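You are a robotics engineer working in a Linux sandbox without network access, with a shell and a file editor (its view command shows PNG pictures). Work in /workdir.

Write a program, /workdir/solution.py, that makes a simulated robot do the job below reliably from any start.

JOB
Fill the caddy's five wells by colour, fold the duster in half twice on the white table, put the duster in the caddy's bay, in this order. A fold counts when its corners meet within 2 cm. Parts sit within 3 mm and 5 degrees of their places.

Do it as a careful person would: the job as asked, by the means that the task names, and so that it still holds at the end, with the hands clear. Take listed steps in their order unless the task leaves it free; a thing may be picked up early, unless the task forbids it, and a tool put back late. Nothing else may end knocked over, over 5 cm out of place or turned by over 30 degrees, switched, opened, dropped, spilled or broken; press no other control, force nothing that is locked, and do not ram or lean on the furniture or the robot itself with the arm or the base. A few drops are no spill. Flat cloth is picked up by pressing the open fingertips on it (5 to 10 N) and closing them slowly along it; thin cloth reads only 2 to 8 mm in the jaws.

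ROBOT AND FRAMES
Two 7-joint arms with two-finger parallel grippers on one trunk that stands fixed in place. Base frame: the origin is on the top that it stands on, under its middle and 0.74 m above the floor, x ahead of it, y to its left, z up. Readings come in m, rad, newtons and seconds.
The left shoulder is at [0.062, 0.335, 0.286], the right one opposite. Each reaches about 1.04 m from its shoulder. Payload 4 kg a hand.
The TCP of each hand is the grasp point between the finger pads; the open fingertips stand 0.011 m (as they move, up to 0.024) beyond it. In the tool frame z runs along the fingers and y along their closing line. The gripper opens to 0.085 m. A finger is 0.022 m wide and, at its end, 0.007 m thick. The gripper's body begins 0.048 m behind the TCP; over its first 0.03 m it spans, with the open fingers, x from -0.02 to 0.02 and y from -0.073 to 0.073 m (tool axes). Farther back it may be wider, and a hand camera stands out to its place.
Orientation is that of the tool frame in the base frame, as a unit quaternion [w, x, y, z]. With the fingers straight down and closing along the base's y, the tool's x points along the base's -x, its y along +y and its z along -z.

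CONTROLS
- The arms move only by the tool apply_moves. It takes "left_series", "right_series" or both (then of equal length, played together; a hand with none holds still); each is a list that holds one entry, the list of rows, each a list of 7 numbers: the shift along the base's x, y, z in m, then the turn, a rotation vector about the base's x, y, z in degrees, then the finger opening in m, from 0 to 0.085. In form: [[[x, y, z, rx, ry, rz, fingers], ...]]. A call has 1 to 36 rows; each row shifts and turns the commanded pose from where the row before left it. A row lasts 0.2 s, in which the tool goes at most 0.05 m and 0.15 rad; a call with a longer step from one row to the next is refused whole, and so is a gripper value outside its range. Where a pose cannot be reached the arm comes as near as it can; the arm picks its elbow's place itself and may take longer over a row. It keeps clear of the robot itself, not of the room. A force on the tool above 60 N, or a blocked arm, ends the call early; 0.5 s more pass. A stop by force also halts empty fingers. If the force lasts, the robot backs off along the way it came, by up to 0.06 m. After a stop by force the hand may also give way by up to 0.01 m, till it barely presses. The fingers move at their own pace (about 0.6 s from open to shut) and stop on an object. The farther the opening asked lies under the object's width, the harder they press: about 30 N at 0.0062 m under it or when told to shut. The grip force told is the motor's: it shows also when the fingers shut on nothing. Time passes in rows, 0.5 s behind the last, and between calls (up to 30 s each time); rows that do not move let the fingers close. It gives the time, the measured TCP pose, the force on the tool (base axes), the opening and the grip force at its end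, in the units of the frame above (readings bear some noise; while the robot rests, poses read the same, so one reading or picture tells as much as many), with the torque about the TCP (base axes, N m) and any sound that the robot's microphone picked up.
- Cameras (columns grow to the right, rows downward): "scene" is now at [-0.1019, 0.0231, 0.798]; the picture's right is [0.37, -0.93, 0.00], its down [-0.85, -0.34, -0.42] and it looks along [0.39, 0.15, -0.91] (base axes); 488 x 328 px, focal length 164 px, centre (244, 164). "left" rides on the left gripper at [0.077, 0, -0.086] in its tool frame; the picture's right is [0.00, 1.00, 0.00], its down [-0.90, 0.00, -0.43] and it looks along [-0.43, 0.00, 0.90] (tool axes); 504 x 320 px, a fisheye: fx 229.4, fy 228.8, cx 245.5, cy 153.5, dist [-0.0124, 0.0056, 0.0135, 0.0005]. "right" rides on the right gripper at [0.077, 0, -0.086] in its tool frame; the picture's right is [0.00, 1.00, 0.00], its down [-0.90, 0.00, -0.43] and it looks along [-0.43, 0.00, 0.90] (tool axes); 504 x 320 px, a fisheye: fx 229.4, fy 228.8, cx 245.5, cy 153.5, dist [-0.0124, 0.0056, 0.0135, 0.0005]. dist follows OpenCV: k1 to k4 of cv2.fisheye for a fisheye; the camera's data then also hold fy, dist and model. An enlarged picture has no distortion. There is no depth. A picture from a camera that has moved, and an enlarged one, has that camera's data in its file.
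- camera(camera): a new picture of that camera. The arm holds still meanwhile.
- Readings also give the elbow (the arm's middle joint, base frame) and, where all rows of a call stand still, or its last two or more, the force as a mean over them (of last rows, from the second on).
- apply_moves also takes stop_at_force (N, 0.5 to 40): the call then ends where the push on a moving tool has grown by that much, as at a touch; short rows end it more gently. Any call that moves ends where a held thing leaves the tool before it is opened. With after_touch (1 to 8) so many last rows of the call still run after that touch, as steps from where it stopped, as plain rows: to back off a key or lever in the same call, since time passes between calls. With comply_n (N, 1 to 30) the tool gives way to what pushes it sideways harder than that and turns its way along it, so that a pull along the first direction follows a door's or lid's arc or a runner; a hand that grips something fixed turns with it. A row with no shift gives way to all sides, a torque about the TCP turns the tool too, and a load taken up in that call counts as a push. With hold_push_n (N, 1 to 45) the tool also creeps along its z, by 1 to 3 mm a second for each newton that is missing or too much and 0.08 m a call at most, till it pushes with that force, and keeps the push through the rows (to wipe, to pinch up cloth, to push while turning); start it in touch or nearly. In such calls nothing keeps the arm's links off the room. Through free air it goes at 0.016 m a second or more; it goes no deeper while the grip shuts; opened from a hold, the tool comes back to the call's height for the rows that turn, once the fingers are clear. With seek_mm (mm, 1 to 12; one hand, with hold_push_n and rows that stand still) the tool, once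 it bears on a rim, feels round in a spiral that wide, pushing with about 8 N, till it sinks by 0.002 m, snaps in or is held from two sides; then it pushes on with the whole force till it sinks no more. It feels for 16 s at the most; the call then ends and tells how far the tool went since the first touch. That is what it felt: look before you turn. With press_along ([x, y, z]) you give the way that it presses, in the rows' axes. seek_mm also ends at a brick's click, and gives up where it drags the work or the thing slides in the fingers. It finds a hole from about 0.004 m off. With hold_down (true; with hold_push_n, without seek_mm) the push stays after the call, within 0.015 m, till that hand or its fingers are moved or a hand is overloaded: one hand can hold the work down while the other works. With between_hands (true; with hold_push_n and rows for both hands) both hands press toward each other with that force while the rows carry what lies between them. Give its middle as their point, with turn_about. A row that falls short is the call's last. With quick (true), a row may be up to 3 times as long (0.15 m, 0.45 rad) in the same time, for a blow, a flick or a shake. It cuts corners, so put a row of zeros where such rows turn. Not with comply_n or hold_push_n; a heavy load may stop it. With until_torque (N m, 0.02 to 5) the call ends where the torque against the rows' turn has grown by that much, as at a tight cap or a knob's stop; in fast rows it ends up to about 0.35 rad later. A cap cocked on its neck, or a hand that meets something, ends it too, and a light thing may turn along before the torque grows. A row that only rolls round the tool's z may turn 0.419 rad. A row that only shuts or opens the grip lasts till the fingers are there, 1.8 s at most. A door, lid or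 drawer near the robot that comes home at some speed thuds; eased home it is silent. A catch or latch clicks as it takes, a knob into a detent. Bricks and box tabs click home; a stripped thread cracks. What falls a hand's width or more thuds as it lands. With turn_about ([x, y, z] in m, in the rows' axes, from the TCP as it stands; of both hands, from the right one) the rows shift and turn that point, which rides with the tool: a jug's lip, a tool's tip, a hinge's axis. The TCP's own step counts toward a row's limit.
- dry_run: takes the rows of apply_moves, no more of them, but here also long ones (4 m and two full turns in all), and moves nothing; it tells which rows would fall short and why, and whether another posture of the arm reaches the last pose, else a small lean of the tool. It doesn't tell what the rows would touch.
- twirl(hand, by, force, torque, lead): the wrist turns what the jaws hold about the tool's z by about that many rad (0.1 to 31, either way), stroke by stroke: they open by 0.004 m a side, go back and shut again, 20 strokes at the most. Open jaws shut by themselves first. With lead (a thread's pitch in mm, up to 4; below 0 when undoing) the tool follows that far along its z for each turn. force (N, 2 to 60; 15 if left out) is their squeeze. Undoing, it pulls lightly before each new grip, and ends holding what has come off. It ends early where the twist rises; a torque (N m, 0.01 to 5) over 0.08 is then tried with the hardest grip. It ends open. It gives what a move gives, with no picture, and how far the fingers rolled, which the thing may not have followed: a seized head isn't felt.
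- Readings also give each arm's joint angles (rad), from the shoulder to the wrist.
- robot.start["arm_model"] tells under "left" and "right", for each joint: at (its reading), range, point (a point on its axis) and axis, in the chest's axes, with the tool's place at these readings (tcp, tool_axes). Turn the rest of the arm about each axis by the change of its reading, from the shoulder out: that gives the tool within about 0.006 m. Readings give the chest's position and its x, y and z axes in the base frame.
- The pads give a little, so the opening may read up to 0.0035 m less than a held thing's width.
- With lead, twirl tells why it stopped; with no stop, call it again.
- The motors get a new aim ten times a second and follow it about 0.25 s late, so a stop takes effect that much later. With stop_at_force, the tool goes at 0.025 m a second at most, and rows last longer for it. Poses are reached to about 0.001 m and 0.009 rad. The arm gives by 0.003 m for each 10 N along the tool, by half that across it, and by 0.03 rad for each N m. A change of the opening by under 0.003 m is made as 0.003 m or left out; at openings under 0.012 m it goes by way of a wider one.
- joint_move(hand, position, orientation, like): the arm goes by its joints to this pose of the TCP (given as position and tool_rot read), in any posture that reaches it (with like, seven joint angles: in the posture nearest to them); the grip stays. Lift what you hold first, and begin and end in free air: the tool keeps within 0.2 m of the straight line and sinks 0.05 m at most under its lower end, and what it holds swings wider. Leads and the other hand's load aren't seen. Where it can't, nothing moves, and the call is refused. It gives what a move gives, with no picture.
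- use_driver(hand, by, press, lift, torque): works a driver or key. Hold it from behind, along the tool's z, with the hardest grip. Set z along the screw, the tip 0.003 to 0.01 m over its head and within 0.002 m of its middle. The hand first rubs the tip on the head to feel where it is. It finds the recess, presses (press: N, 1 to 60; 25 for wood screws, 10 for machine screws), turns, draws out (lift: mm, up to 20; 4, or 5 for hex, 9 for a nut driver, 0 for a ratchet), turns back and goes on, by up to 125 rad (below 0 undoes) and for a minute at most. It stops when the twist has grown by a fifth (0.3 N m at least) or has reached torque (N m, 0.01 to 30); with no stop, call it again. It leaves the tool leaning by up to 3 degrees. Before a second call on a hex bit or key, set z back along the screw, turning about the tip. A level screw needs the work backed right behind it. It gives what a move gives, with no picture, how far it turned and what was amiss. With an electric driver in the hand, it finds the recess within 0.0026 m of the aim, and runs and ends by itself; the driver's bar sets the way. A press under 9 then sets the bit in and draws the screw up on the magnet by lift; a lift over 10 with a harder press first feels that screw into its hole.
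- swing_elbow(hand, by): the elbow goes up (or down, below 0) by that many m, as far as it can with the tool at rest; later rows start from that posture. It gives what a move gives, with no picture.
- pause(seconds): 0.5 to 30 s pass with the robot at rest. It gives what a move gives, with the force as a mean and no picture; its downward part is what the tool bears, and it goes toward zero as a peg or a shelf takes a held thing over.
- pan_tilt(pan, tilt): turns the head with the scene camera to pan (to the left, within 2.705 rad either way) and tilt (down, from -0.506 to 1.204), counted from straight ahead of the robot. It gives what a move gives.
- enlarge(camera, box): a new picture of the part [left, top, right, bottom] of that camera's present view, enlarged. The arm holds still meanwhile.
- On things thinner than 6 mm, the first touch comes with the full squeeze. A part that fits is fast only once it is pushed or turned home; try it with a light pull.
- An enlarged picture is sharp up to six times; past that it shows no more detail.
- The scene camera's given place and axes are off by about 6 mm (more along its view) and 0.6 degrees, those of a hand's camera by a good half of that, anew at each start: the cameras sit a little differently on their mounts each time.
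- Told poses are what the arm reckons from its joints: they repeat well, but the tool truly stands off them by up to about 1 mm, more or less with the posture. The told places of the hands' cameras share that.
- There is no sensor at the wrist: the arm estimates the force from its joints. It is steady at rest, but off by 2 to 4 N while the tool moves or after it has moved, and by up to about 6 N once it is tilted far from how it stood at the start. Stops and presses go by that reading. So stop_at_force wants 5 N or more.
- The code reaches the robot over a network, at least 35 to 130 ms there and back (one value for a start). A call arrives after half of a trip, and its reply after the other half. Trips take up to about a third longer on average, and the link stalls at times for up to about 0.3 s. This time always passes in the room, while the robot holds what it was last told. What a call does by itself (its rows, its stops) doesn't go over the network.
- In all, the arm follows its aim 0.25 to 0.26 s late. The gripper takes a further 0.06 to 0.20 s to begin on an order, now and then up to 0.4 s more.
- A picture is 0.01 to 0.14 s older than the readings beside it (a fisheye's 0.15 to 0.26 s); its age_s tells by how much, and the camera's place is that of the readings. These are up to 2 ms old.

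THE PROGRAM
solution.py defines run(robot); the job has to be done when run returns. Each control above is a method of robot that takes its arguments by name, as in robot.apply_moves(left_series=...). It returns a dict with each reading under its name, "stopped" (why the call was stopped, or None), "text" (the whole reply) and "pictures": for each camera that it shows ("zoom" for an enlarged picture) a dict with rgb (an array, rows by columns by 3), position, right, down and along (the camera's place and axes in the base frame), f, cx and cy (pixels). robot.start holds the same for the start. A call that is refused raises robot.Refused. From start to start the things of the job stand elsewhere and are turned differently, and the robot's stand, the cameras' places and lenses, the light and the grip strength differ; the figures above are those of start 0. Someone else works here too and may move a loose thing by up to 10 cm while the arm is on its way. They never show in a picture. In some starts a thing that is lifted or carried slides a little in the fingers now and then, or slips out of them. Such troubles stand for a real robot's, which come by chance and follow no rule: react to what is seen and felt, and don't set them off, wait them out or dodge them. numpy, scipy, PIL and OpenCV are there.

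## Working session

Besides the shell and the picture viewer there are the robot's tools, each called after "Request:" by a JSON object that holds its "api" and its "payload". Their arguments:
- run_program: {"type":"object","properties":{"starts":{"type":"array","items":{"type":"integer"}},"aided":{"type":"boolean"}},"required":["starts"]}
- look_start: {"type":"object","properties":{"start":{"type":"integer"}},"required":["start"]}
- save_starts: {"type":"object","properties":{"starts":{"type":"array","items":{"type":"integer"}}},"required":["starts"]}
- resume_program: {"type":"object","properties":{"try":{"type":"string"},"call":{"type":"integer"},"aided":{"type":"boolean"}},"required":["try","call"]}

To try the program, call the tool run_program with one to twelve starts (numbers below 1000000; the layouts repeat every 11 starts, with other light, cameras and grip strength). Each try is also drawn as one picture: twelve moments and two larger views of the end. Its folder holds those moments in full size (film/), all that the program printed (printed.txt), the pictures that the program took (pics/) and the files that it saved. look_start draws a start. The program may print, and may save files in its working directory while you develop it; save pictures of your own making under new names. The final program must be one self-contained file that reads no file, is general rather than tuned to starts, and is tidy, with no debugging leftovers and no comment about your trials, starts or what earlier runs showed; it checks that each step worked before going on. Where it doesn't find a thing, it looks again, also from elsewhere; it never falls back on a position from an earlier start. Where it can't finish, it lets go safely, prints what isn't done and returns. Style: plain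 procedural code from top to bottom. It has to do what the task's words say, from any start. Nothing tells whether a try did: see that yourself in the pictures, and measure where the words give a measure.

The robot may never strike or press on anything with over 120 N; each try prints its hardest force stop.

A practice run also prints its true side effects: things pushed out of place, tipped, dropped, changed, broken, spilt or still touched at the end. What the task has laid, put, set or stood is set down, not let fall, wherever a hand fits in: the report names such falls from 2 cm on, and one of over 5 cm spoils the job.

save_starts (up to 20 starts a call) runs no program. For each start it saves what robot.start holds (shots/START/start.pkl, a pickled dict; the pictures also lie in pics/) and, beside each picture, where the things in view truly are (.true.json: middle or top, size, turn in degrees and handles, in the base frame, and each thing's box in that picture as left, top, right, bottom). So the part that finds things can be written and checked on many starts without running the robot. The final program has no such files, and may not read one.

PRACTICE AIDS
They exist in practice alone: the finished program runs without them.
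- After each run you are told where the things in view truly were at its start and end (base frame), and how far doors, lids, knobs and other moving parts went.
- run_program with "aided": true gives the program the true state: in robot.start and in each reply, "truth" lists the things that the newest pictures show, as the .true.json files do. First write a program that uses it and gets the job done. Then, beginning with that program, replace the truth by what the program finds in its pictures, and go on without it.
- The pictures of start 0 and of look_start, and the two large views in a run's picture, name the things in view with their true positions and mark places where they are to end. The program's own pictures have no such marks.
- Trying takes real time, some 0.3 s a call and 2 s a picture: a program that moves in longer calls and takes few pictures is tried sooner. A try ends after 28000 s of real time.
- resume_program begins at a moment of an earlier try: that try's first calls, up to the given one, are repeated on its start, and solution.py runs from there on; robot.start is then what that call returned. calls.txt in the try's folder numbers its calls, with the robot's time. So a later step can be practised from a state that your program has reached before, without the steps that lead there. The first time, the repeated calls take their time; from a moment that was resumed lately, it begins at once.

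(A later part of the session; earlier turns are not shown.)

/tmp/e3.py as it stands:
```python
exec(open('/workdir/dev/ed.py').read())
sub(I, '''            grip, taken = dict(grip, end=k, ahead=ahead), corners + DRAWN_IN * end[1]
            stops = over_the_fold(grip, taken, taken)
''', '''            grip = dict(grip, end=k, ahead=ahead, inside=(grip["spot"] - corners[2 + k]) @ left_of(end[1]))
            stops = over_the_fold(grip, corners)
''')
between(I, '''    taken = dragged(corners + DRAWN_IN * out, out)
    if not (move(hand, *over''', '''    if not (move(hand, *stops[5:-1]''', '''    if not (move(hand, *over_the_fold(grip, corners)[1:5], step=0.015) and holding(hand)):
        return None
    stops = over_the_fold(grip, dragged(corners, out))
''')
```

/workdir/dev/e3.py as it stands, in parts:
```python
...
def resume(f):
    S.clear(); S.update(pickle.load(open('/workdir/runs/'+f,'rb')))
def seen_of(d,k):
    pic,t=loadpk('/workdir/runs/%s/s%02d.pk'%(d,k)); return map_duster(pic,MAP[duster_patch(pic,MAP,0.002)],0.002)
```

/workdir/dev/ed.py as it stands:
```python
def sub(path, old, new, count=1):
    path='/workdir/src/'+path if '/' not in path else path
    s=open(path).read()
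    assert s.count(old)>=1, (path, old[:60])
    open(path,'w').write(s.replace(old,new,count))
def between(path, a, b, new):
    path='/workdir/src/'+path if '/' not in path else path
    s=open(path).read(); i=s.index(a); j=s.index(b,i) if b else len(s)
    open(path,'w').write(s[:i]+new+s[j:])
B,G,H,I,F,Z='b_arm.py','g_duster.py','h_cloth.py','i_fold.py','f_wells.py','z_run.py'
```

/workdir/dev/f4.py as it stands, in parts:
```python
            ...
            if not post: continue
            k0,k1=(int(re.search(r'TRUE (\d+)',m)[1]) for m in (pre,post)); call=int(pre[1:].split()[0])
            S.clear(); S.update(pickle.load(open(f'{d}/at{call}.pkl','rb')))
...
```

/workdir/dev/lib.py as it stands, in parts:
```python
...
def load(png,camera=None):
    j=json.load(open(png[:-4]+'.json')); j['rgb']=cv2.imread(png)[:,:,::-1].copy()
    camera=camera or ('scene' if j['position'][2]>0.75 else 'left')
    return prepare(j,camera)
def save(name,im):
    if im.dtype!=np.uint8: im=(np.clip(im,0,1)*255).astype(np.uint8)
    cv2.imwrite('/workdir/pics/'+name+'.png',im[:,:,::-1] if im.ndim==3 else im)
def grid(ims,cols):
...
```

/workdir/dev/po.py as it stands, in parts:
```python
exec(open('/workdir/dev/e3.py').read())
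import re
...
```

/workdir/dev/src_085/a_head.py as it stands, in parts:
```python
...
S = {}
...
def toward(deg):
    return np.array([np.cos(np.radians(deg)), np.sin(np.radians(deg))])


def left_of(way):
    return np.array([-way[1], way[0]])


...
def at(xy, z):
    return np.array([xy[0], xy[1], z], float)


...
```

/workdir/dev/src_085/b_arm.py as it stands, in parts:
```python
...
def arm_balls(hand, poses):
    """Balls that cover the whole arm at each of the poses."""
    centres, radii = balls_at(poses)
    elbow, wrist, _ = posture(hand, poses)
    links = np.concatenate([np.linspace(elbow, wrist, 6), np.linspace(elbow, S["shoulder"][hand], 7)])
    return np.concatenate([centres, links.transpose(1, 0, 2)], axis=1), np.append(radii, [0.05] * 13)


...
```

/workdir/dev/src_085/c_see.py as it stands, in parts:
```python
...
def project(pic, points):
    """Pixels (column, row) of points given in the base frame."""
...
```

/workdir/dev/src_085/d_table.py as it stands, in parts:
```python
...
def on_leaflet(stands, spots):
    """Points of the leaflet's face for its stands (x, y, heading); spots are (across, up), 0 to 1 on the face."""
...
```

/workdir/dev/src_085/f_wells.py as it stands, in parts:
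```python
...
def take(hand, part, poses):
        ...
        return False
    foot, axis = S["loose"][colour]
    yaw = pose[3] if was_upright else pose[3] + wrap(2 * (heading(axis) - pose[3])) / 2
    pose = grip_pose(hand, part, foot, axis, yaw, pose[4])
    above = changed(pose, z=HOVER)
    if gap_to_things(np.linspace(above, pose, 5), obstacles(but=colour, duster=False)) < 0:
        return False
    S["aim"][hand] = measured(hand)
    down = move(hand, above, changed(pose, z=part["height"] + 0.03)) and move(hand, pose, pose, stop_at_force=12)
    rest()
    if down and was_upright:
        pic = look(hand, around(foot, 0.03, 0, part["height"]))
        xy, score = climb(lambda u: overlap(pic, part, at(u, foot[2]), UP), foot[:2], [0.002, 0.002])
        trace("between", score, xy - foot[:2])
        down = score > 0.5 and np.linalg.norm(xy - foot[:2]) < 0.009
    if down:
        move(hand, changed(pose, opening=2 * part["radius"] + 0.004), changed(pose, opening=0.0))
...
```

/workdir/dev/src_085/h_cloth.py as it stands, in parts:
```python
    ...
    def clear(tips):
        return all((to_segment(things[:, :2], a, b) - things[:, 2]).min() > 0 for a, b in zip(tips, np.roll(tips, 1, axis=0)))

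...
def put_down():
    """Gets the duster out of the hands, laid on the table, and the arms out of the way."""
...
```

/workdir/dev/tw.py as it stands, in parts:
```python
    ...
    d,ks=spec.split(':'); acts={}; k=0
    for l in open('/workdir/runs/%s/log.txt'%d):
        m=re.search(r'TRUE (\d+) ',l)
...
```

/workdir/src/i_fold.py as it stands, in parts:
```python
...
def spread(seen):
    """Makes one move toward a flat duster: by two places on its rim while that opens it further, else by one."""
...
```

```bash
cd /workdir && python3 - <<'E'
import json
for d in ('085_start74',):
    for l in open(f'runs/{d}/truth.jsonl'):
        j=json.loads(l)
        for t in j['truth']:
            if t['name']=='leaflet' and j['n']<600: print(j['n'],j['t'],t['centre'],t['yaw'],t['tilt'],end=' | ')
E
echo; awk -F'[][ ]' '$2>=340 && $2<=600' runs/085_start74/log.txt | grep -v -e TRUE -e unmoved -e refit| cut -c1-230
```

```text
9 21.8 [0.414, -0.446, 0.133] -83.0 0 | 10 21.8 [0.414, -0.446, 0.133] -83.0 0 | 11 21.8 [0.414, -0.446, 0.133] -83.0 0 | 12 21.8 [0.414, -0.446, 0.133] -83.0 0 | 16 26.6 [0.414, -0.446, 0.133] -83.0 0 | 20 32.4 [0.414, -0.446, 0.133] -83.0 0 | 24 36.5 [0.414, -0.446, 0.133] -83.0 0 | 25 36.5 [0.414, -0.446, 0.133] -83.0 0 | 40 57.3 [0.414, -0.446, 0.133] -83.0 0 | 41 57.3 [0.414, -0.446, 0.133] -83.0 0 | 42 57.3 [0.414, -0.446, 0.133] -83.0 0 | 43 57.3 [0.414, -0.446, 0.133] -83.0 0 | 46 62.6 [0.414, -0.446, 0.133] -83.0 0 | 47 62.6 [0.414, -0.446, 0.133] -83.0 0 | 48 62.6 [0.414, -0.446, 0.133] -83.0 0 | 49 62.6 [0.414, -0.446, 0.133] -83.0 0 | 53 67.0 [0.414, -0.446, 0.133] -83.0 0 | 71 94.9 [0.414, -0.446, 0.133] -83.0 0 | 72 94.9 [0.414, -0.446, 0.133] -83.0 0 | 78 103.2 [0.414, -0.446, 0.133] -83.0 0 | 79 103.2 [0.414, -0.446, 0.133] -83.0 0 |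 115 148.6 [0.414, -0.446, 0.133] -83.0 0 | 116 148.6 [0.414, -0.446, 0.133] -83.0 0 | 125 157.6 [0.414, -0.446, 0.133] -83.0 0 | 126 157.6 [0.414, -0.446, 0.133] -83.0 0 | 143 183.0 [0.414, -0.446, 0.133] -83.0 0 | 144 183.0 [0.414, -0.446, 0.133] -83.0 0 | 153 192.0 [0.414, -0.446, 0.133] -83.0 0 | 154 192.0 [0.414, -0.446, 0.133] -83.0 0 | 170 216.4 [0.414, -0.446, 0.133] -83.0 0 | 171 216.4 [0.414, -0.446, 0.133] -83.0 0 | 178 224.3 [0.414, -0.446, 0.133] -83.0 0 | 179 224.3 [0.414, -0.446, 0.133] -83.0 0 | 196 252.6 [0.414, -0.446, 0.133] -83.0 0 | 197 252.6 [0.414, -0.446, 0.133] -83.0 0 | 203 259.4 [0.414, -0.446, 0.133] -83.0 0 | 204 259.4 [0.414, -0.446, 0.133] -83.0 0 | 208 263.6 [0.414, -0.446, 0.133] -83.0 0 | 209 263.6 [0.414, -0.446, 0.133] -83.0 0 | 212 270.4 [0.414, -0.446, 0.133] -83.0 0 | 227 305.2 [0.414, -0.446, 0.133] -83.0 0 | 228 305.2 [0.414, -0.446, 0.133] -83.0 0 | 233 317.2 [0.414, -0.446, 0.133] -83.0 0 | 258 368.6 [0.414, -0.446, 0.133] -83.0 0 | 259 368.6 [0.414, -0.446, 0.133] -83.0 0 | 295 452.2 [0.414, -0.446, 0.133] -83.0 0 | 296 452.2 [0.414, -0.446, 0.133] -83.0 0 | 299 457.2 [0.414, -0.446, 0.133] -83.0 0 | 307 472.0 [0.414, -0.446, 0.133] -83.0 0 | 308 472.0 [0.414, -0.446, 0.133] -83.0 0 | 312 480.5 [0.414, -0.446, 0.133] -83.0 0 | 313 480.5 [0.414, -0.446, 0.133] -83.0 0 | 318 487.1 [0.414, -0.446, 0.133] -83.0 0 | 328 508.2 [0.414, -0.446, 0.133] -83.0 0 | 329 508.2 [0.414, -0.446, 0.133] -83.0 0 | 333 516.6 [0.414, -0.446, 0.133] -83.0 0 | 334 516.6 [0.414, -0.446, 0.133] -83.0 0 | 335 516.6 [0.414, -0.446, 0.133] -83.0 0 | 351 556.3 [0.414, -0.446, 0.133] -83.0 0 | 352 556.3 [0.414, -0.446, 0.133] -83.0 0 | 356 561.0 [0.414, -0.446, 0.133] -83.0 0 | 360 569.9 [0.414, -0.446, 0.133] -83.0 0 | 363 574.1 [0.414, -0.446, 0.133] -83.0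 0 | 371 587.1 [0.414, -0.446, 0.133] -83.0 0 | 372 587.1 [0.414, -0.446, 0.133] -83.0 0 | 375 592.1 [0.414, -0.446, 0.133] -83.0 0 | 377 594.3 [0.414, -0.446, 0.133] -83.0 0 | 380 598.0 [0.414, -0.446, 0.133] -83.0 0 | 382 603.0 [0.414, -0.446, 0.133] -83.0 0 | 391 619.9 [0.414, -0.446, 0.133] -83.0 0 | 392 619.9 [0.414, -0.446, 0.133] -83.0 0 | 393 619.9 [0.414, -0.446, 0.133] -83.0 0 | 394 619.9 [0.414, -0.446, 0.133] -83.0 0 | 414 668.9 [0.37, -0.443, 0.133] -72.0 0 | 415 668.9 [0.37, -0.443, 0.133] -72.0 0 | 418 677.1 [0.37, -0.443, 0.133] -72.0 0 | 443 733.3 [0.37, -0.443, 0.133] -72.0 0 | 444 733.3 [0.37, -0.443, 0.133] -72.0 0 | 475 793.3 [0.37, -0.443, 0.133] -72.0 0 | 476 793.3 [0.37, -0.443, 0.133] -72.0 0 | 479 798.3 [0.37, -0.443, 0.133] -72.0 0 | 494 832.2 [0.37, -0.443, 0.133] -72.0 0 | 495 832.2 [0.37, -0.443, 0.133] -72.0 0 | 518 884.1 [0.357, -0.533, 0.133] -78.0 0 | 519 884.1 [0.357, -0.533, 0.133] -78.0 0 | 549 954.6 [0.357, -0.533, 0.133] -78.0 0 | 550 954.6 [0.357, -0.533, 0.133] -78.0 0 | 556 962.5 [0.408, -0.31, 0.133] -54.0 0 | 573 997.2 [0.286, -0.417, 0.121] -65.0 78 | 574 997.2 [0.286, -0.417, 0.121] -65.0 78 | 577 1004.9 [0.286, -0.417, 0.121] -65.0 78 | 596 1052.0 [0.287, -0.417, 0.121] -65.0 78 | 597 1052.0 [0.287, -0.417, 0.121] -65.0 78 | 
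[340 526s] pinched [('right', 0.0257, 0.0019), ('left', 0.0257, 0.0019)] 7
[342 534s] laid True [0.0016, 0.0019] 
[345 546s] laid True [0.0016, 0.0019] 
[347 549s] elbow left [0.28   0.2974 0.6433] [0.271, 0.2081, 0.6291]
[352 556s] round 1 0.5301 []
[352 556s] neat 1 [0.3109 0.1603 0.3155 0.1617] 0.5301
[356 561s] tips [[0.3572, 0.2819], [0.36, 0.2851], [0.354, 0.2811]] True
[356 561s] gap 0.0072 left 180 [0.3499 0.2814] [ 0.6846 -0.7289]
[360 570s] tips [[0.3446, -0.0235], [0.3423, -0.0247], [0.3633, -0.0357]] True
[360 570s] gap 0.0237 left 180 [ 0.3403 -0.034 ] [0.719 0.695]
[360 570s] slide left [0.4256 0.1222] [0.4279 0.3163] 1.6349
[367 582s] elbow left [0.252  0.3234 0.6604] [0.2581, 0.3889, 0.6518]
[372 587s] round 1 0.5252 []
[379 598s] taken 0.0029
[380 598s] fold 2
[380 598s] second left [0.4143 0.4571] [0.0079 1.    ] 55 0 55
[387 614s] elbow left [0.2806 0.0351 0.4898] [0.2069, -0.0211, 0.4661]
[392 620s] round 2 0.2732 []
[392 620s] neat 2 [0.175  0.1601 0.1598 0.1473] 0.2732
[394 620s] round 0 0.278 []
[394 620s] plan 0.0705 42.6153 [ 0. -1.] [ 0.378 -0.145] {'right': array([139.4367,   0.    ,   0.    ])}
[394 620s] sites [([0.378, 0.184], 49, 'e', True, 0)] None 0 (0,) 
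[402 637s] pinched [('right', 0.0282, 0.0029)] 10
[404 642s] laid True [0.0024] 
[406 651s] laid True [0.0024] 
[409 659s] elbow right [ 0.2339 -0.2479  0.6603] [0.2707, -0.3202, 0.6499]
[415 669s] round 0 0.4797 []
[415 669s] plan 0.3193 -66.2098 [ 0. -1.] [0.385 0.154] {'left': array([-3.7902,  0.    ,  0.    ]), 'right': array([136.2098,   0.    ,   0.    ])}
[415 669s] sites [([0.391, -0.149], 57, 0, True, 9), ([0.455, -0.002], -109, 0, False, -5)] 0.118 20 (0,) OVER
[424 687s] pinched [('right', 0.0258, 0.0024), ('left', 0.026, 0.0024)] 10
[427 698s] laid True [0.0024, 0.0024] 
[429 707s] laid True [0.0024, 0.0024] 
[435 719s] STOP apply_moves stopped in row 3 (right hand): the held thing left the tool; the commanded pose is now the measured one
[444 733s] round 0 0.6322 []
[444 733s] no plan 4 24
[444 733s] plan 0.3231 -80.9355 [ 0. -1.] [0.385 0.154] {'left': array([-29.0645,   0.    ,   0.    ]), 'right': array([150.9355,   0.    ,   0.    ])}
[444 733s] sites [([0.459, 0.216], 81, 'r', False, 0), ([0.49, 0.412], -99, 'r', True, 0)] 0.15 20 (0,) OVER
[453 751s] pinched [('right', 0.0284, 0.0019), ('left', 0.0261, 0.0)] 10
[458 759s] pinched [('left', 0.0269, 0.0077)] 14
[459 760s] STOP apply_moves stopped in row 4 (left hand): the held thing left the tool; the commanded pose is now the measured one
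[460 761s] laid False [0.0, 0.0019] [array([ 0.018, -0.127, -0.265, 80.816,  0.106, -0.501,  0.   ]), array([ 0.165, -0.251, -0.257, 80.659, 49.768, -5.865,  0.   ])]
[463 765s] elbow left [0.2323 0.3552 0.6691] [0.2491, 0.273, 0.6569]
[466 770s] plan 0.0567 0.0 [ 0. -1.] [ 0.378 -0.145] {'right': array([150.6591,  -0.232 ,  -5.8652])}
[468 775s] laid True [0.0019] 
[470 783s] laid True [0.0019] 
[476 793s] round 0 0.4531 []
[476 793s] plan 0.0585 -20.534 [0. 1.] [0.378 0.205] {'left': array([22.5085,  0.    ,  0.    ])}
[476 793s] sites [([0.32, 0.101], -67, 'e', True, 0)] None 0 (0,) 
[484 806s] pinched [('left', 0.0266, 0.0024)] 10
[486 813s] laid True [0.0024] 
[488 820s] laid True [0.0024] 
[495 832s] round 0 0.6309 []
[495 832s] no plan 2 12
[495 832s] no plan 30 180
[495 832s] plan 0.1998 80.1926 [-0.5  -0.87] [ 0.2665 -0.05  ] {'left': array([-20.1926,   0.    ,   0.    ]), 'right': array([-20.1926,   0.    ,   0.    ])}
[495 832s] sites [([0.366, 0.216], -110, 'r', True, 0), ([0.298, 0.031], 70, 'r', False, 0)] 0.15 0 (0,) 
[504 852s] pinched [('left', 0.0267, 0.008), ('right', 0.0264, 0.0029)] 10
[506 859s] laid True [0.0019, 0.0029] 
[508 866s] laid True [0.0019, 0.0029] 
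[514 878s] elbow right [ 0.1877 -0.2159  0.6704] [0.266, -0.2891, 0.65]
[519 884s] round 0 0.6193 []
[519 884s] no plan 2 12
[519 884s] no plan 18 108
[519 884s] plan 0.2215 -82.0091 [0.71 0.71] [0.4078 0.1198] {'left': array([-7.9909,  0.    ,  0.    ]), 'right': array([127.0091,   0.    ,   0.    ])}
[519 884s] sites [([0.311, 0.144], -94, 45, True, -4), ([0.183, 0.048], 43, 0, False, -6)] 0.1203 0 (0,) 
[528 909s] pinched [('left', 0.0254, 0.0), ('right', 0.0256, 0.0024)] 10
[533 916s] pinched [('left', 0.0254, 0.0024)] 14
[535 922s] laid True [0.0024, 0.0024] 
[537 929s] laid True [0.0024, 0.0024] 
[543 941s] elbow left [0.2881 0.1888 0.6103] [0.332, 0.255, 0.5979]
[550 955s] round 0 0.6671 []
[550 955s] plan 0.3003 -43.1192 [ 0. -1.] [0.385 0.154] {'left': array([-91.9842,   0.    ,   0.    ]), 'right': array([-1.9842,  0.    ,  0.    ])}
[550 955s] sites [([0.281, -0.107], 80, 'C', True, 8), ([0.472, 0.071], -175, 'C', True, -7)] 0.228 0 (0,) OVER
[552 959s] STOP apply_moves stopped in row 15 (right hand): the force on the tool passed its limit at 60 N (the readings are from after the stop); the commanded pose is now the m
[556 962s] round 0 0.6674 []
[556 962s] plan 0.2998 -43.2387 [ 0. -1.] [0.37  0.154] {'left': array([-66.7613,   0.    ,   0.    ]), 'right': array([-1.7613,  0.    ,  0.    ])}
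[556 962s] sites [([0.281, -0.108], 91, 45, True, -2), ([0.463, 0.063], -154, 20, True, -3)] 0.2108 0 (0,) OVER
[558 968s] STOP apply_moves stopped in row 18 (right hand): the force on the tool passed its limit at 60 N (the readings are from after the stop); the commanded pose is now the m
[562 972s] round 0 0.6617 []
[562 972s] plan 0.3034 -42.4122 [ 0. -1.] [0.385 0.154] {'left': array([-92.5878,   0.    ,   0.    ]), 'right': array([-27.5878,   0.    ,   0.    ])}
[562 972s] sites [([0.286, -0.095], 74, 20, True, -11), ([0.471, 0.074], -178, 45, True, -5)] 0.2108 0 (0,) OVER
[564 979s] STOP apply_moves stopped in row 20 (right hand): the force on the tool passed its limit at 70 N (the readings are from after the stop); the commanded pose is now the m
[568 983s] round 0 0.663 []
[568 983s] plan 0.3052 -41.0 [ 0. -1.] [0.385 0.154] {'left': array([-49.,   0.,   0.]), 'right': array([131.,   0.,   0.])}
[568 983s] sites [([0.325, -0.071], 41, 'r', False, 0), ([0.475, 0.059], -139, 'r', True, 0)] 0.15 0 (0,) OVER
[570 990s] STOP apply_moves stopped in row 29 (right hand): the force on the tool passed its limit at 68 N (the readings are from after the stop); the commanded pose is now the m
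[574 997s] round 0 0.6627 []
[574 997s] plan 0.3248 -41.0 [ 0. -1.] [0.385 0.154] {'left': array([131.,  10.,   0.]), 'right': array([131.,   0.,   0.])}
[574 997s] sites [([0.348, -0.051], 41, 'r', False, 0), ([0.475, 0.059], -139, 'r', True, 0)] 0.12 0 (0,) OVER
[583 1015s] pinched [('right', 0.0259, 0.0051), ('left', 0.0271, 0.0024)] 10
[585 1024s] laid True [0.0024, 0.0019] 
[587 1032s] laid True [0.0024, 0.0019] 
[597 1052s] round 0 0.6862 []
[597 1052s] no plan 2 12
[597 1052s] plan 0.3106 -91.2248 [ 0. -1.] [0.385 0.154] {'left': array([1.2248, 0.    , 0.    ]), 'right': array([66.2248,  0.    ,  0.    ])}
[597 1052s] sites [([0.466, 0.167], 124, 45, True, 12), ([0.461, 0.402], -80, 0, False, -8)] 0.2023 20 (0,) OVER
```

```bash
cd /workdir && sed -n 403,416p runs/085_start74/calls.txt | cut -c1-300; ls runs/085_start74 | head -30; cat runs/085_start74/printed.txt | head; cat dev/fake.py; for d in runs/08[0-5]_start* runs/07*_start*; do python3 - $d <<'E'
import json,sys,os
d=sys.argv[1]; last=None; out=[]
if os.path.exists(d+'/truth.jsonl'):
  for l in open(d+'/truth.jsonl'):
    j=json.loads(l)
    for t in j['truth']:
        if t['name']=='leaflet':
            s=(t['centre'],t['yaw'],t['tilt'])
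            if s!=last: out.append((j['n'],s))
            last=s
if len(out)>1: print(d,out[:4])
E
done
```

```text
403 641.2 s apply_moves
404 642.3 s pause
405 649.8 s apply_moves
406 650.8 s pause
407 652.4 s apply_moves
408 657.3 s apply_moves
409 658.7 s apply_moves
410 659.8 s swing_elbow
411 659.8 s dry_run
412 664.4 s apply_moves
413 668.9 s apply_moves
414 668.9 s enlarge
415 669.0 s enlarge
416 670.1 s dry_run
at1012.pkl
at1017.pkl
at1034.pkl
at1039.pkl
at1058.pkl
at1062.pkl
at1066.pkl
at1077.pkl
at209.pkl
at228.pkl
at259.pkl
at296.pkl
at308.pkl
at313.pkl
at329.pkl
at334.pkl
at352.pkl
at356.pkl
at360.pkl
at372.pkl
at382.pkl
at392.pkl
at394.pkl
at415.pkl
at444.pkl
at476.pkl
at495.pkl
at519.pkl
at550.pkl
at556.pkl
Not done: the duster is not folded in the bay. Why: practice time is up
__name__='x'
exec(open('/workdir/dev/tv.py').read())
import time
np.set_printoptions(precision=3,suppress=True,linewidth=200)
def trace(*a):
    if a[0] not in('pinched',): print('   ',*a)
def in_reach(p): return True
def play(paths,**k):
    for h,p in paths.items():
        rows=np.array(rows_of(S['aim'][h],p)); assert np.linalg.norm(rows[:,:3],axis=1).max()<0.05 and np.linalg.norm(rows[:,3:6],axis=1).max()<8.6,rows
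        S['aim'][h]=p[-1].copy()
    return True
def rest(*a): pass
def unmoved(s): return True
def raise_elbow(h): pass
def width(h): return 0.0035
def peek(*a): pass
def follow_caddy(p): return False
def look(h,pts=None): return None
def state(d):
    S.clear(); S.update(pickle.load(open('/workdir/runs/'+d+'/wells.pkl','rb'))); S.update({"heap": np.zeros((0, 4)), "tried": [], "shares": [], "laid by": [], "touch-ups": 0,'variant':1}); S['now']['stopped']=None
    S["edges"] = [(np.array([S["edge"]-0.22, 0.45]), -90)] if S["wall"] else [(np.array([S["edge"], 0.0]), 180), (np.array([S["edge"]-0.22, -0.5 if S["edge"]<0.46 else -0.4]), 90)]
    for h in HANDS: S['aim'][h]=parked(h)
def rect(back_mid,way,length,depth):
    half=length/2*left_of(way); return back_mid+np.array([-half,half,half-depth*way,-half-depth*way])
def glance(*a): pass
def side_peek(): pass
def dragged(c,o): return c
runs/083_start46 [(8, ([0.429, -0.343, 0.133], -80.0, 0)), (430, ([0.423, -0.36, 0.133], -78.0, 0))]
runs/084_start63 [(9, ([0.414, -0.446, 0.133], -83.0, 0)), (386, ([0.413, -0.454, 0.133], -82.0, 0))]
runs/085_start74 [(9, ([0.414, -0.446, 0.133], -83.0, 0)), (414, ([0.37, -0.443, 0.133], -72.0, 0)), (518, ([0.357, -0.533, 0.133], -78.0, 0)), (556, ([0.408, -0.31, 0.133], -54.0, 0))]
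runs/085_start79 [(9, ([0.429, -0.343, 0.133], -80.0, 0)), (720, ([0.432, -0.354, 0.133], -80.0, 0))]
```

```bash
cd /workdir && for x in 083_start46:430 084_start63:386 085_start79:720; do d=${x%:*}; n=${x#*:}; echo == $d; grep leaflet runs/$d/log.txt; awk -F'[][ ]' -v n=$n '$2>=n-32 && $2<=n' runs/$d/log.txt | grep -v -e TRUE -e refit| cut -c1-230; done; grep leaflet runs/085_start74/log.txt
```

```text
== 083_start46
[9 19s] leaflet [  0.39  -0.34 188.  ] 0.9048 [  0.4078  -0.3547 190.1152] 0.4074
[65 88s] leaflet [  0.39  -0.34 188.  ] 0.892 [  0.4051  -0.3432 192.4804] 0.4453
[402 676s] round 0 0.8867 ['flat', 'flat']
[402 676s] no plan 2 12
[402 676s] no plan 24 144
[402 676s] plan 0.1998 -13.8047 [0.97 0.26] [0.4407 0.1229] {'left': array([28.8047,  0.    ,  0.    ]), 'right': array([-131.1953,   20.    ,    0.    ])}
[402 676s] sites [([0.513, 0.06], 140, 20, True, -2), ([0.407, 0.253], -57, 0, False, -4)] 0.1765 0 (0,) 
[405 687s] unmoved 0 21110
[411 698s] pinched [('right', 0.0276, 0.002), ('left', 0.0257, 0.0028)] 10
[413 704s] laid True [0.0024, 0.002] 
[415 712s] laid True [0.0024, 0.002] 
[426 732s] elbow left [0.186  0.289  0.6854] [0.222, 0.3738, 0.6721]
== 084_start63
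[10 21s] leaflet [  0.37  -0.43 188.  ] 0.8583 [  0.3871  -0.4362 189.8715] 0.4023
[55 71s] leaflet [  0.39  -0.43 188.  ] 0.8194 [  0.4145  -0.4464 187.7183] 0.3829
[359 556s] round 0 0.371 []
[359 556s] plan 0.0688 20.6703 [ 0. -1.] [ 0.366 -0.145] {'right': array([-26.4742,   0.    ,   0.    ])}
[359 556s] sites [([0.309, -0.047], 64, 'e', True, 0)] None 0 (0,) 
[362 562s] unmoved 2 7540
[367 571s] pinched [('right', 0.0279, 0.0)] 10
[372 578s] pinched [('right', 0.0276, 0.0042)] 14
[374 585s] laid True [0.0034] 
[376 593s] laid True [0.0034] 
== 085_start79
[10 20s] leaflet [  0.39  -0.34 188.  ] 0.865 [  0.4115  -0.3486 193.1627] 0.3648
[66 82s] leaflet [  0.39  -0.34 188.  ] 0.8829 [  0.4225  -0.3499 188.443 ] 0.4151
[694 1339s] round 0 0.7448 []
[694 1339s] plan 0.1585 -31.4784 [ 0. -1.] [ 0.318 -0.055] {'right': array([45.,  0.,  0.])}
[694 1339s] sites [([0.502, 0.126], 135, None, True, 0)] None 0 (0,) 
[697 1346s] unmoved 0 17665
[702 1354s] pinched [('right', 0.0259, 0.0015)] 10
[707 1360s] pinched [('right', 0.026, 0.0025)] 14
[709 1367s] laid False [0.0025] [array([-0.005, -0.   , -0.011,  0.714,  0.375,  0.283,  0.   ])]
[711 1368s] laid True [0.0025] 
[713 1376s] laid True [0.0019] 
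[716 1384s] elbow right [ 0.2062 -0.198   0.658 ] [0.1649, -0.1488, 0.651]
[10 22s] leaflet [  0.41  -0.43 180.  ] 0.8223 [  0.4173  -0.4449 189.8671] 0.4085
[55 69s] leaflet [  0.39  -0.43 180.  ] 0.818 [  0.3995  -0.4487 187.3852] 0.4076
```

```bash
cd /workdir && cat dev/e3.py dev/tv.py; ls runs/083_start46 runs/084_start63 runs/085_start79 | grep at | tr '\n' ' '; grep TRUE runs/085_start74/log.txt | awk -F'[][ ]' '$2==394 || $2==495' | cut -c1-60
```

```text
exec(open('/workdir/dev/fake.py').read())
def resume(f):
    S.clear(); S.update(pickle.load(open('/workdir/runs/'+f,'rb')))
def seen_of(d,k):
    pic,t=loadpk('/workdir/runs/%s/s%02d.pk'%(d,k)); return map_duster(pic,MAP[duster_patch(pic,MAP,0.002)],0.002)
exec(open('/workdir/dev/lib.py').read())
S["edge"]=0.6; S["wall"]=True
def draw(seen,t,cs,label,size=380):
    p=seen['pic']; mid=seen['places'][seen['patch']].mean(0)
    places=square(mid,0.22,0.44/size)
    im=np.dstack([from_above(p,p['balanced'][...,k],places,0.002) for k in range(3)]); im=(np.clip(im,0,1)*255).astype(np.uint8).copy()
    px=lambda q: tuple(int(round(v)) for v in ((np.asarray(q)[:2]-places[0,0])/(0.44/size))[::-1])
    for k,q in enumerate(t.get('own_corners',[])): cv2.circle(im,px(q),6,(0,140,0),1); cv2.putText(im,str(k),(px(q)[0]+6,px(q)[1]+12),0,0.4,(0,120,0),1)
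    for c in cs or []:
        cv2.line(im,px(c['tip']),px(c['tip']+c['inward']*c['depth']),(0,0,255),1); cv2.putText(im,'%d'%(c['clear']*100),px(c['tip']-0.012*c['inward']),0,0.4,(0,0,255),1)
    cv2.putText(im,label,(3,14),0,0.45,(0,0,0),1)
    return im
if __name__=='__main__':
    ims=[]; d=sys.argv[2]
    for k in range(int(sys.argv[3]),int(sys.argv[4])+1):
        p,t=loadpk('/workdir/runs/%s/s%02d.pk'%(d,k))
        spots=MAP[duster_patch(p,MAP,0.002)]
        if len(spots)<50: continue
        seen=map_duster(p,spots,0.002); cs=[c for c in find_corners(seen) if c['clear']>0.6]
        ims.append(draw(seen,t,cs,'%d %.2f'%(k,t.get('lies_open',0))))
    save('m',grid(ims,int(sys.argv[1])))
at200.pkl at223.pkl at247.pkl at278.pkl at288.pkl at298.pkl at328.pkl at360.pkl at369.pkl at381.pkl at391.pkl at402.pkl at431.pkl at465.pkl at482.pkl at492.pkl at502.pkl at512.pkl at522.pkl at532.pkl at542.pkl at552.pkl at577.pkl at587.pkl at615.pkl at636.pkl at654.pkl at230.pkl at253.pkl at283.pkl at307.pkl at336.pkl at359.pkl at387.pkl at411.pkl at441.pkl at472.pkl at501.pkl at519.pkl at538.pkl at555.pkl at591.pkl at608.pkl at625.pkl at642.pkl at659.pkl at685.pkl at700.pkl at710.pkl at721.pkl at725.pkl at729.pkl at733.pkl at743.pkl at747.pkl at751.pkl at760.pkl at775.pkl at790.pkl at799.pkl at833.pkl at837.pkl at841.pkl at845.pkl at850.pkl at875.pkl at909.pkl at941.pkl at966.pkl at195.pkl at215.pkl at235.pkl at262.pkl at291.pkl at321.pkl at339.pkl at358.pkl at370.pkl at383.pkl at388.pkl at406.pkl at410.pkl at414.pkl at426.pkl at436.pkl at446.pkl at450.pkl at460.pkl at464.pkl at483.pkl at502.pkl at521.pkl at540.pkl at565.pkl at587.pkl at612.pkl at637.pkl at666.pkl at694.pkl at721.pkl at752.pkl at781.pkl at812.pkl at831.pkl at856.pkl at882.pkl at928.pkl at949.pkl at974.pkl at991.pkl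 [394 620s] TRUE 23 seen [[345, 162, 3], [369, 155, 1], [355,
[495 832s] TRUE 27 seen [[446, 115, 1], [378, 221, 1], [365,
```

View /workdir/runs/085_start74/film/05.png

```text
The path /workdir/runs/085_start74/film/05.png does not exist. Please provide a valid path.
```

```bash
cd /workdir && ls runs/085_start74/film; cat > dev/l1.py <<'E'
exec(open('/workdir/dev/e3.py').read())
import re
def trace(*a): pass
PATHS=[]
def play(paths,**k):
    for h,p in paths.items():
        PATHS.append((h,np.vstack([S['aim'][h],p])))
        S['aim'][h]=p[-1].copy()
        if 'stop_at_force' in k: S['aim'][h][2]=0.025
    return True
def leaf(c,yaw):
    front=toward(yaw-90); side=left_of(front); pts=[]
    for t in np.linspace(-.21,.21,85):
        for u in np.linspace(0,1,60):
            pts.append(at(np.array(c)+side*t+front*(0.0965-0.134*u),0.265*u)); pts.append(at(np.array(c)+side*t+front*(-0.0965+0.059*u),0.265*u))
    return np.array(pts)
for d,n,c,yaw in (('085_start74',394,(0.414,-0.446),-83),('085_start74',495,(0.37,-0.443),-72),('084_start63',359,(0.414,-0.446),-83),('083_start46',402,(0.429,-0.343),-80),('085_start79',694,(0.429,-0.343),-80)):
    k=[int(re.search(r'TRUE (\d+)',l)[1]) for l in open('runs/%s/log.txt'%d) if l.startswith('[%d '%n) and 'TRUE' in l][0]
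    resume('%s/at%d.pkl'%(d,n)); S['now']['stopped']=None; PATHS.clear()
    spread(seen_of(d,k)); put_down()
    L=leaf(c,yaw); print(d,n)
    for i,(h,p) in enumerate(PATHS):
        if h!='right': continue
        cs,r=arm_balls(h,p); D=cdist(cs.reshape(-1,3),L).min(1).reshape(cs.shape[:2])-r
        a,b=np.unravel_index(np.argmin(D),D.shape)
        if D.min()<0.05: print('  path',i,len(PATHS),'gap %.3f'%D.min(),'row',a,len(p),'ball',b,cs[a,b],p[a])
E
python3 dev/l1.py
```

```text
00_0s.png
01_57s.png
02_121s.png
03_192s.png
04_308s.png
05_479s.png
06_745s.png
07_921s.png
08_1137s.png
09_1405s.png
10_1690s.png
11_1984s.png
085_start74 394
  path 0 11 gap 0.032 row 10 32 ball 2 [ 0.454 -0.486  0.308] [ 0.452 -0.461  0.32   0.382 -6.485  0.     0.042]
  path 6 11 gap 0.042 row 31 32 ball 7 [ 0.379 -0.18   0.14 ] [  0.378  -0.145   0.05  182.052   0.      0.      0.   ]
  path 7 11 gap 0.042 row 0 6 ball 7 [ 0.379 -0.18   0.14 ] [  0.378  -0.145   0.05  182.052   0.      0.      0.   ]
  path 8 11 gap 0.006 row 22 23 ball 7 [ 0.381 -0.232  0.122] [  0.379  -0.18    0.032 182.052   0.      0.      0.07 ]
  path 9 11 gap -0.013 row 3 4 ball 7 [ 0.381 -0.232  0.17 ] [  0.379  -0.18    0.08  182.052   0.      0.      0.07 ]
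  path 10 11 gap -0.013 row 0 40 ball 7 [ 0.381 -0.232  0.17 ] [  0.379  -0.18    0.08  182.052   0.      0.      0.07 ]
085_start74 495
  path 1 22 gap 0.014 row 6 23 ball 0 [ 0.409 -0.43   0.29 ] [  0.387  -0.443   0.302 -55.747  -6.487   0.      0.042]
  path 21 22 gap -0.007 row 12 22 ball 2 [ 0.388 -0.397  0.262] [ 0.389 -0.378  0.274 -6.369 -4.916  0.     0.03 ]
084_start63 359
  path 0 11 gap 0.017 row 8 22 ball 0 [ 0.425 -0.355  0.288] [  0.405  -0.37    0.3   -51.293  -5.114   0.      0.042]
  path 6 11 gap 0.041 row 31 32 ball 11 [ 0.362 -0.18   0.14 ] [ 0.366 -0.145  0.05  -5.804  0.     0.     0.   ]
  path 7 11 gap 0.041 row 0 6 ball 11 [ 0.362 -0.18   0.14 ] [ 0.366 -0.145  0.05  -5.804  0.     0.     0.   ]
  path 8 11 gap -0.010 row 22 23 ball 11 [ 0.357 -0.232  0.122] [ 0.362 -0.18   0.032 -5.804  0.     0.     0.07 ]
  path 9 11 gap -0.011 row 2 4 ball 10 [ 0.357 -0.232  0.132] [ 0.362 -0.18   0.064 -5.804  0.     0.     0.07 ]
  path 10 11 gap -0.008 row 0 17 ball 10 [ 0.357 -0.232  0.148] [ 0.362 -0.18   0.08  -5.804  0.     0.     0.07 ]
083_start46 402
  path 0 22 gap 0.033 row 9 26 ball 2 [ 0.469 -0.4    0.308] [   0.493   -0.406    0.32  -101.611    4.654    0.077    0.042]
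  path 13 22 gap 0.026 row 29 30 ball 18 [ 0.373 -0.085  0.276] [   0.456    0.029    0.046 -145.      30.     -10.       0.   ]
  path 17 22 gap 0.026 row 0 5 ball 18 [ 0.373 -0.085  0.276] [   0.456    0.029    0.046 -145.      30.     -10.       0.   ]
  path 18 22 gap -0.010 row 22 23 ball 18 [ 0.394 -0.114  0.262] [   0.476    0.001    0.032 -145.      30.     -10.       0.07 ]
  path 19 22 gap -0.010 row 0 4 ball 18 [ 0.394 -0.114  0.262] [   0.476    0.001    0.032 -145.      30.     -10.       0.07 ]
  path 21 22 gap -0.003 row 0 24 ball 17 [ 0.409 -0.093  0.268] [   0.476    0.001    0.08  -145.      30.     -10.       0.07 ]
085_start79 694
  path 0 11 gap 0.032 row 9 28 ball 2 [ 0.482 -0.444  0.308] [  0.49   -0.42    0.32  -21.03   -5.503   0.      0.042]
  path 6 11 gap 0.041 row 31 32 ball 10 [ 0.326 -0.089  0.118] [ 0.318 -0.055  0.05  13.522  0.     0.     0.   ]
  path 7 11 gap 0.041 row 0 6 ball 10 [ 0.326 -0.089  0.118] [ 0.318 -0.055  0.05  13.522  0.     0.     0.   ]
  path 8 11 gap -0.011 row 22 23 ball 10 [ 0.338 -0.14   0.1  ] [ 0.326 -0.089  0.032 13.522  0.     0.     0.07 ]
  path 9 11 gap -0.011 row 0 4 ball 10 [ 0.338 -0.14   0.1  ] [ 0.326 -0.089  0.032 13.522  0.     0.     0.07 ]
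  path 10 11 gap 0.001 row 0 19 ball 5 [ 0.337 -0.135  0.108] [ 0.326 -0.089  0.08  13.522  0.     0.     0.07 ]
```

```bash
cd /workdir && ls runs/084_start63/pics | head -8; cat > dev/l2.py <<'E'
exec(open('/workdir/dev/e3.py').read())
ims=[]
for d,c,yaw in (('084_start63',(0.414,-0.446),-83),('085_start79',(0.429,-0.343),-80)):
    resume(d+'/wells.pkl')
    f=sorted(glob.glob('runs/%s/pics/*zoom.png'%d))[0]; pic=load(f,'scene'); im=pic['rgb'].copy()
    rim=np.array([(0,0),(1,0),(1,1),(0,1)],float)
    true=np.r_[np.array(c)+0.0295*toward(yaw-90),yaw-90]
    for st,col in ((S['leaflet'],(255,0,0)),(true,(0,200,0))):
        px=project(pic,on_leaflet(st,rim)[0]); cv2.polylines(im,[px.round().astype(np.int32)],True,col,1)
    print(S['leaflet'],true,im.shape); ims.append(im)
save('m',grid(ims,1))
E
python3 dev/l2.py
```

```text
000_left.json
000_left.png
000_right.json
000_right.png
000_scene.json
000_scene.png
011_scene.json
011_scene.png
[  0.414  -0.446 187.718] [   0.385   -0.45  -173.   ] (328, 488, 3)
[  0.422  -0.35  188.443] [   0.4     -0.348 -170.   ] (328, 488, 3)
```

View /workdir/pics/m.png

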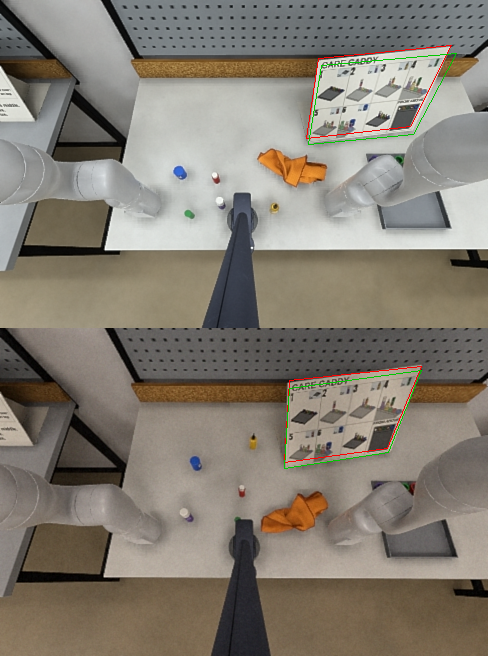

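```bash
cd /workdir && for d in 084_start63 085_start74 085_start85 083_start52; do grep -E "TRUE [0-9]+ (under|taken|offered|passed|laid)|\] pass|bite|second" runs/$d/log.txt | tail -11 | cut -c1-260; echo; done; cat dev/mp.py
```

```text
[708 1241s] TRUE 23 taken [[366, 157, 10], [363, 160, 5], [373, 477, 4], [364, 470, 9]] 0.5 dist [7, 12, 310, 313, 317, 320]
[708 1241s] second left [0.4266 0.459 ] [0.0003 1.    ] 55 0 55
[795 1360s] TRUE 35 under [[333, 466, 11], [336, 470, 7], [339, 465, 16], [338, 465, 11]] 0.25 dist [5, 5, 6, 7, 8, 11]
[798 1364s] TRUE 36 taken [[334, 469, 10], [338, 473, 8], [338, 468, 14], [338, 468, 11]] 0.25 dist [3, 4, 6, 6, 6, 8]
[799 1364s] bite 0.034
[800 1368s] pass (array([ 0.33 ,  0.017,  0.257, 90.   , 45.   ,  0.   ,  0.   ]), array([  0.33  ,  -0.0283,   0.2765, -90.    ,  15.    ,   0.    ,   0.    ]))
[807 1380s] TRUE 38 offered [[304, -15, 269], [297, -4, 256], [323, -19, 271], [321, -18, 271]] 0.09 dist [2, 17, 18, 20, 32, 34]
[808 1380s] TRUE 39 offered [[304, -15, 269], [297, -4, 256], [323, -20, 271], [321, -18, 271]] 0.09 dist [3, 17, 18, 20, 32, 34]
[810 1390s] passed 0.0042
[812 1392s] TRUE 40 passed [[328, -19, 260], [255, 16, 2], [330, -18, 275], [329, -18, 273]] 0.14 dist [2, 13, 15, 270, 283, 285]
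[827 1416s] TRUE 41 laid [[16, -623, 29], [-6, -616, 10], [7, -628, 42], [9, -628, 40]] 0.25 dist [3, 14, 17, 30, 36, 37]

[784 1421s] TRUE 55 taken [[349, 158, 6], [350, 157, 1], [358, 473, -2], [358, 470, 15]] 0.51 dist [5, 17, 312, 313, 315, 316]
[784 1421s] second left [0.4147 0.457 ] [0.0026 1.    ] 55 0 55
[832 1495s] TRUE 62 under [[348, 474, 8], [349, 474, -1], [352, 468, 14], [345, 466, 5]] 0.26 dist [9, 9, 9, 11, 12, 16]
[835 1498s] TRUE 63 taken [[348, 475, 12], [353, 478, -2], [352, 467, 24], [346, 470, 9]] 0.26 dist [6, 15, 15, 15, 16, 28]
[836 1498s] bite 0.0168
[837 1504s] pass (array([ 0.33 ,  0.017,  0.257, 90.   , 45.   ,  0.   ,  0.   ]), array([  0.33  ,  -0.0297,   0.2645, -90.    ,  15.    ,   0.    ,   0.    ]))
[844 1516s] TRUE 65 offered [[318, -19, 285], [311, 17, 247], [358, 12, 256], [361, -2, 258]] 0.1 dist [14, 48, 53, 54, 55, 58]
[845 1516s] TRUE 66 offered [[318, -19, 285], [311, 17, 247], [358, 12, 256], [361, -2, 258]] 0.1 dist [14, 48, 53, 54, 55, 58]
[847 1521s] passed 0.0035
[849 1523s] TRUE 67 passed [[330, -20, 285], [297, -1, 246], [350, 20, 251], [357, -1, 245]] 0.1 dist [23, 52, 55, 56, 57, 60]
[860 1545s] TRUE 68 laid [[154, -647, 56], [148, -593, 43], [167, -620, 5], [151, -640, 13]] 0.24 dist [27, 44, 50, 56, 56, 59]

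[585 925s] TRUE 20 taken [[354, 475, 2], [347, 467, 9], [354, 155, 4], [354, 157, 1]] 0.51 dist [4, 13, 310, 312, 318, 320]
[585 925s] second left [0.4139 0.4581] [-0.0087  1.    ] 55 0 55
[632 998s] TRUE 27 under [[355, 472, 10], [357, 477, 10], [350, 472, 6], [354, 473, 1]] 0.27 dist [5, 6, 6, 9, 9, 10]
[635 1002s] TRUE 28 taken [[357, 475, 17], [359, 480, 15], [350, 475, 8], [355, 476, 1]] 0.27 dist [6, 9, 11, 12, 15, 16]
[636 1002s] bite 0.0176
[637 1006s] pass (array([ 0.33 ,  0.017,  0.257, 90.   , 45.   ,  0.   ,  0.   ]), array([  0.33  ,  -0.0294,   0.2652, -90.    ,  15.    ,   0.    ,   0.    ]))
[644 1018s] TRUE 30 offered [[328, -12, 282], [319, -6, 278], [302, -3, 270], [298, -1, 260]] 0.09 dist [11, 12, 19, 28, 30, 39]
[645 1018s] TRUE 31 offered [[328, -12, 282], [319, -6, 278], [302, -3, 270], [298, -1, 260]] 0.09 dist [11, 12, 19, 28, 30, 39]
[647 1024s] passed 0.0076
[649 1027s] TRUE 32 passed [[333, -10, 283], [330, -11, 281], [312, -15, 269], [300, 13, 247]] 0.09 dist [4, 22, 26, 38, 51, 54]
[660 1047s] TRUE 33 laid [[156, -636, 50], [156, -632, 51], [136, -621, 56], [147, -581, 43]] 0.24 dist [4, 23, 26, 43, 52, 56]

[549 983s] TRUE 22 under [[446, 175, 1], [447, 180, 15], [417, 474, 0], [416, 476, -6]] 0.5 dist [6, 15, 296, 298, 300, 303]
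[552 987s] TRUE 23 taken [[445, 174, 1], [447, 180, 15], [416, 480, 1], [413, 479, -11]] 0.5 dist [12, 15, 302, 302, 307, 307]
[602 1059s] TRUE 29 under [[448, 466, 1], [445, 470, 8], [437, 482, 17], [425, 482, 17]] 0.26 dist [9, 12, 17, 25, 25, 32]
[605 1062s] TRUE 30 taken [[447, 471, 2], [445, 472, 11], [438, 482, 24], [427, 483, 31]] 0.26 dist [9, 13, 18, 26, 29, 37]
[606 1062s] bite 0.034
[607 1068s] pass (array([  0.33 ,   0.017,   0.257, -90.   , -45.   ,  -0.   ,   0.   ]), array([  0.33  ,  -0.028 ,   0.2816, -90.    ,  15.    ,   0.    ,   0.    ]))
[614 1080s] TRUE 32 offered [[350, 2, 269], [334, -20, 285], [326, -2, 290], [323, 8, 285]] 0.1 dist [12, 20, 30, 32, 32, 32]
[615 1080s] TRUE 33 offered [[350, 2, 269], [334, -20, 285], [326, -2, 290], [323, 8, 285]] 0.1 dist [12, 20, 30, 32, 32, 32]
[617 1089s] passed 0.0047
[619 1092s] TRUE 34 passed [[330, 3, 267], [329, -19, 281], [324, -1, 286], [322, 9, 282]] 0.11 dist [11, 18, 19, 20, 26, 29]
[628 1116s] TRUE 35 laid [[2, -610, 34], [10, -633, 43], [-7, -625, 43], [-13, -620, 35]] 0.23 dist [11, 18, 19, 20, 26, 28]

# montage of raw pictures: cols width DIR:1-5,7 ...
import sys,glob,cv2,numpy as np
cols,W=int(sys.argv[1]),int(sys.argv[2]); ims=[]
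for spec in sys.argv[3:]:
    d,ks=spec.split(':')
    for part in ks.split(','):
        a,b=part.split('-') if '-' in part else (part,part)
        for k in range(int(a),int(b)+1):
            for f in glob.glob('/workdir/runs/%s/s%02d_*.png'%(d,k)):
                im=cv2.imread(f); s=min(W/im.shape[1],W*0.8/im.shape[0]); im=cv2.resize(im,None,fx=s,fy=s,interpolation=cv2.INTER_AREA)
                cv2.putText(im,d[9:]+' '+f.split('/')[-1][1:-4],(3,14),0,0.5,(255,0,0),1); ims.append(im)
H=max(i.shape[0] for i in ims); rows=-(-len(ims)//cols); m=np.zeros((rows*H,cols*W,3),np.uint8)
for k,i in enumerate(ims): r,c=divmod(k,cols); m[r*H:r*H+i.shape[0],c*W:c*W+i.shape[1]]=i
cv2.imwrite('/workdir/pics/m.png',m)
```

```bash
cd /workdir && python3 dev/mp.py 4 480 084_start63:35,36,39,41 085_start74:62,63,66,68 085_start85:27,28,31,33 083_start52:29,30,33,35
```

```text
(no output)
```

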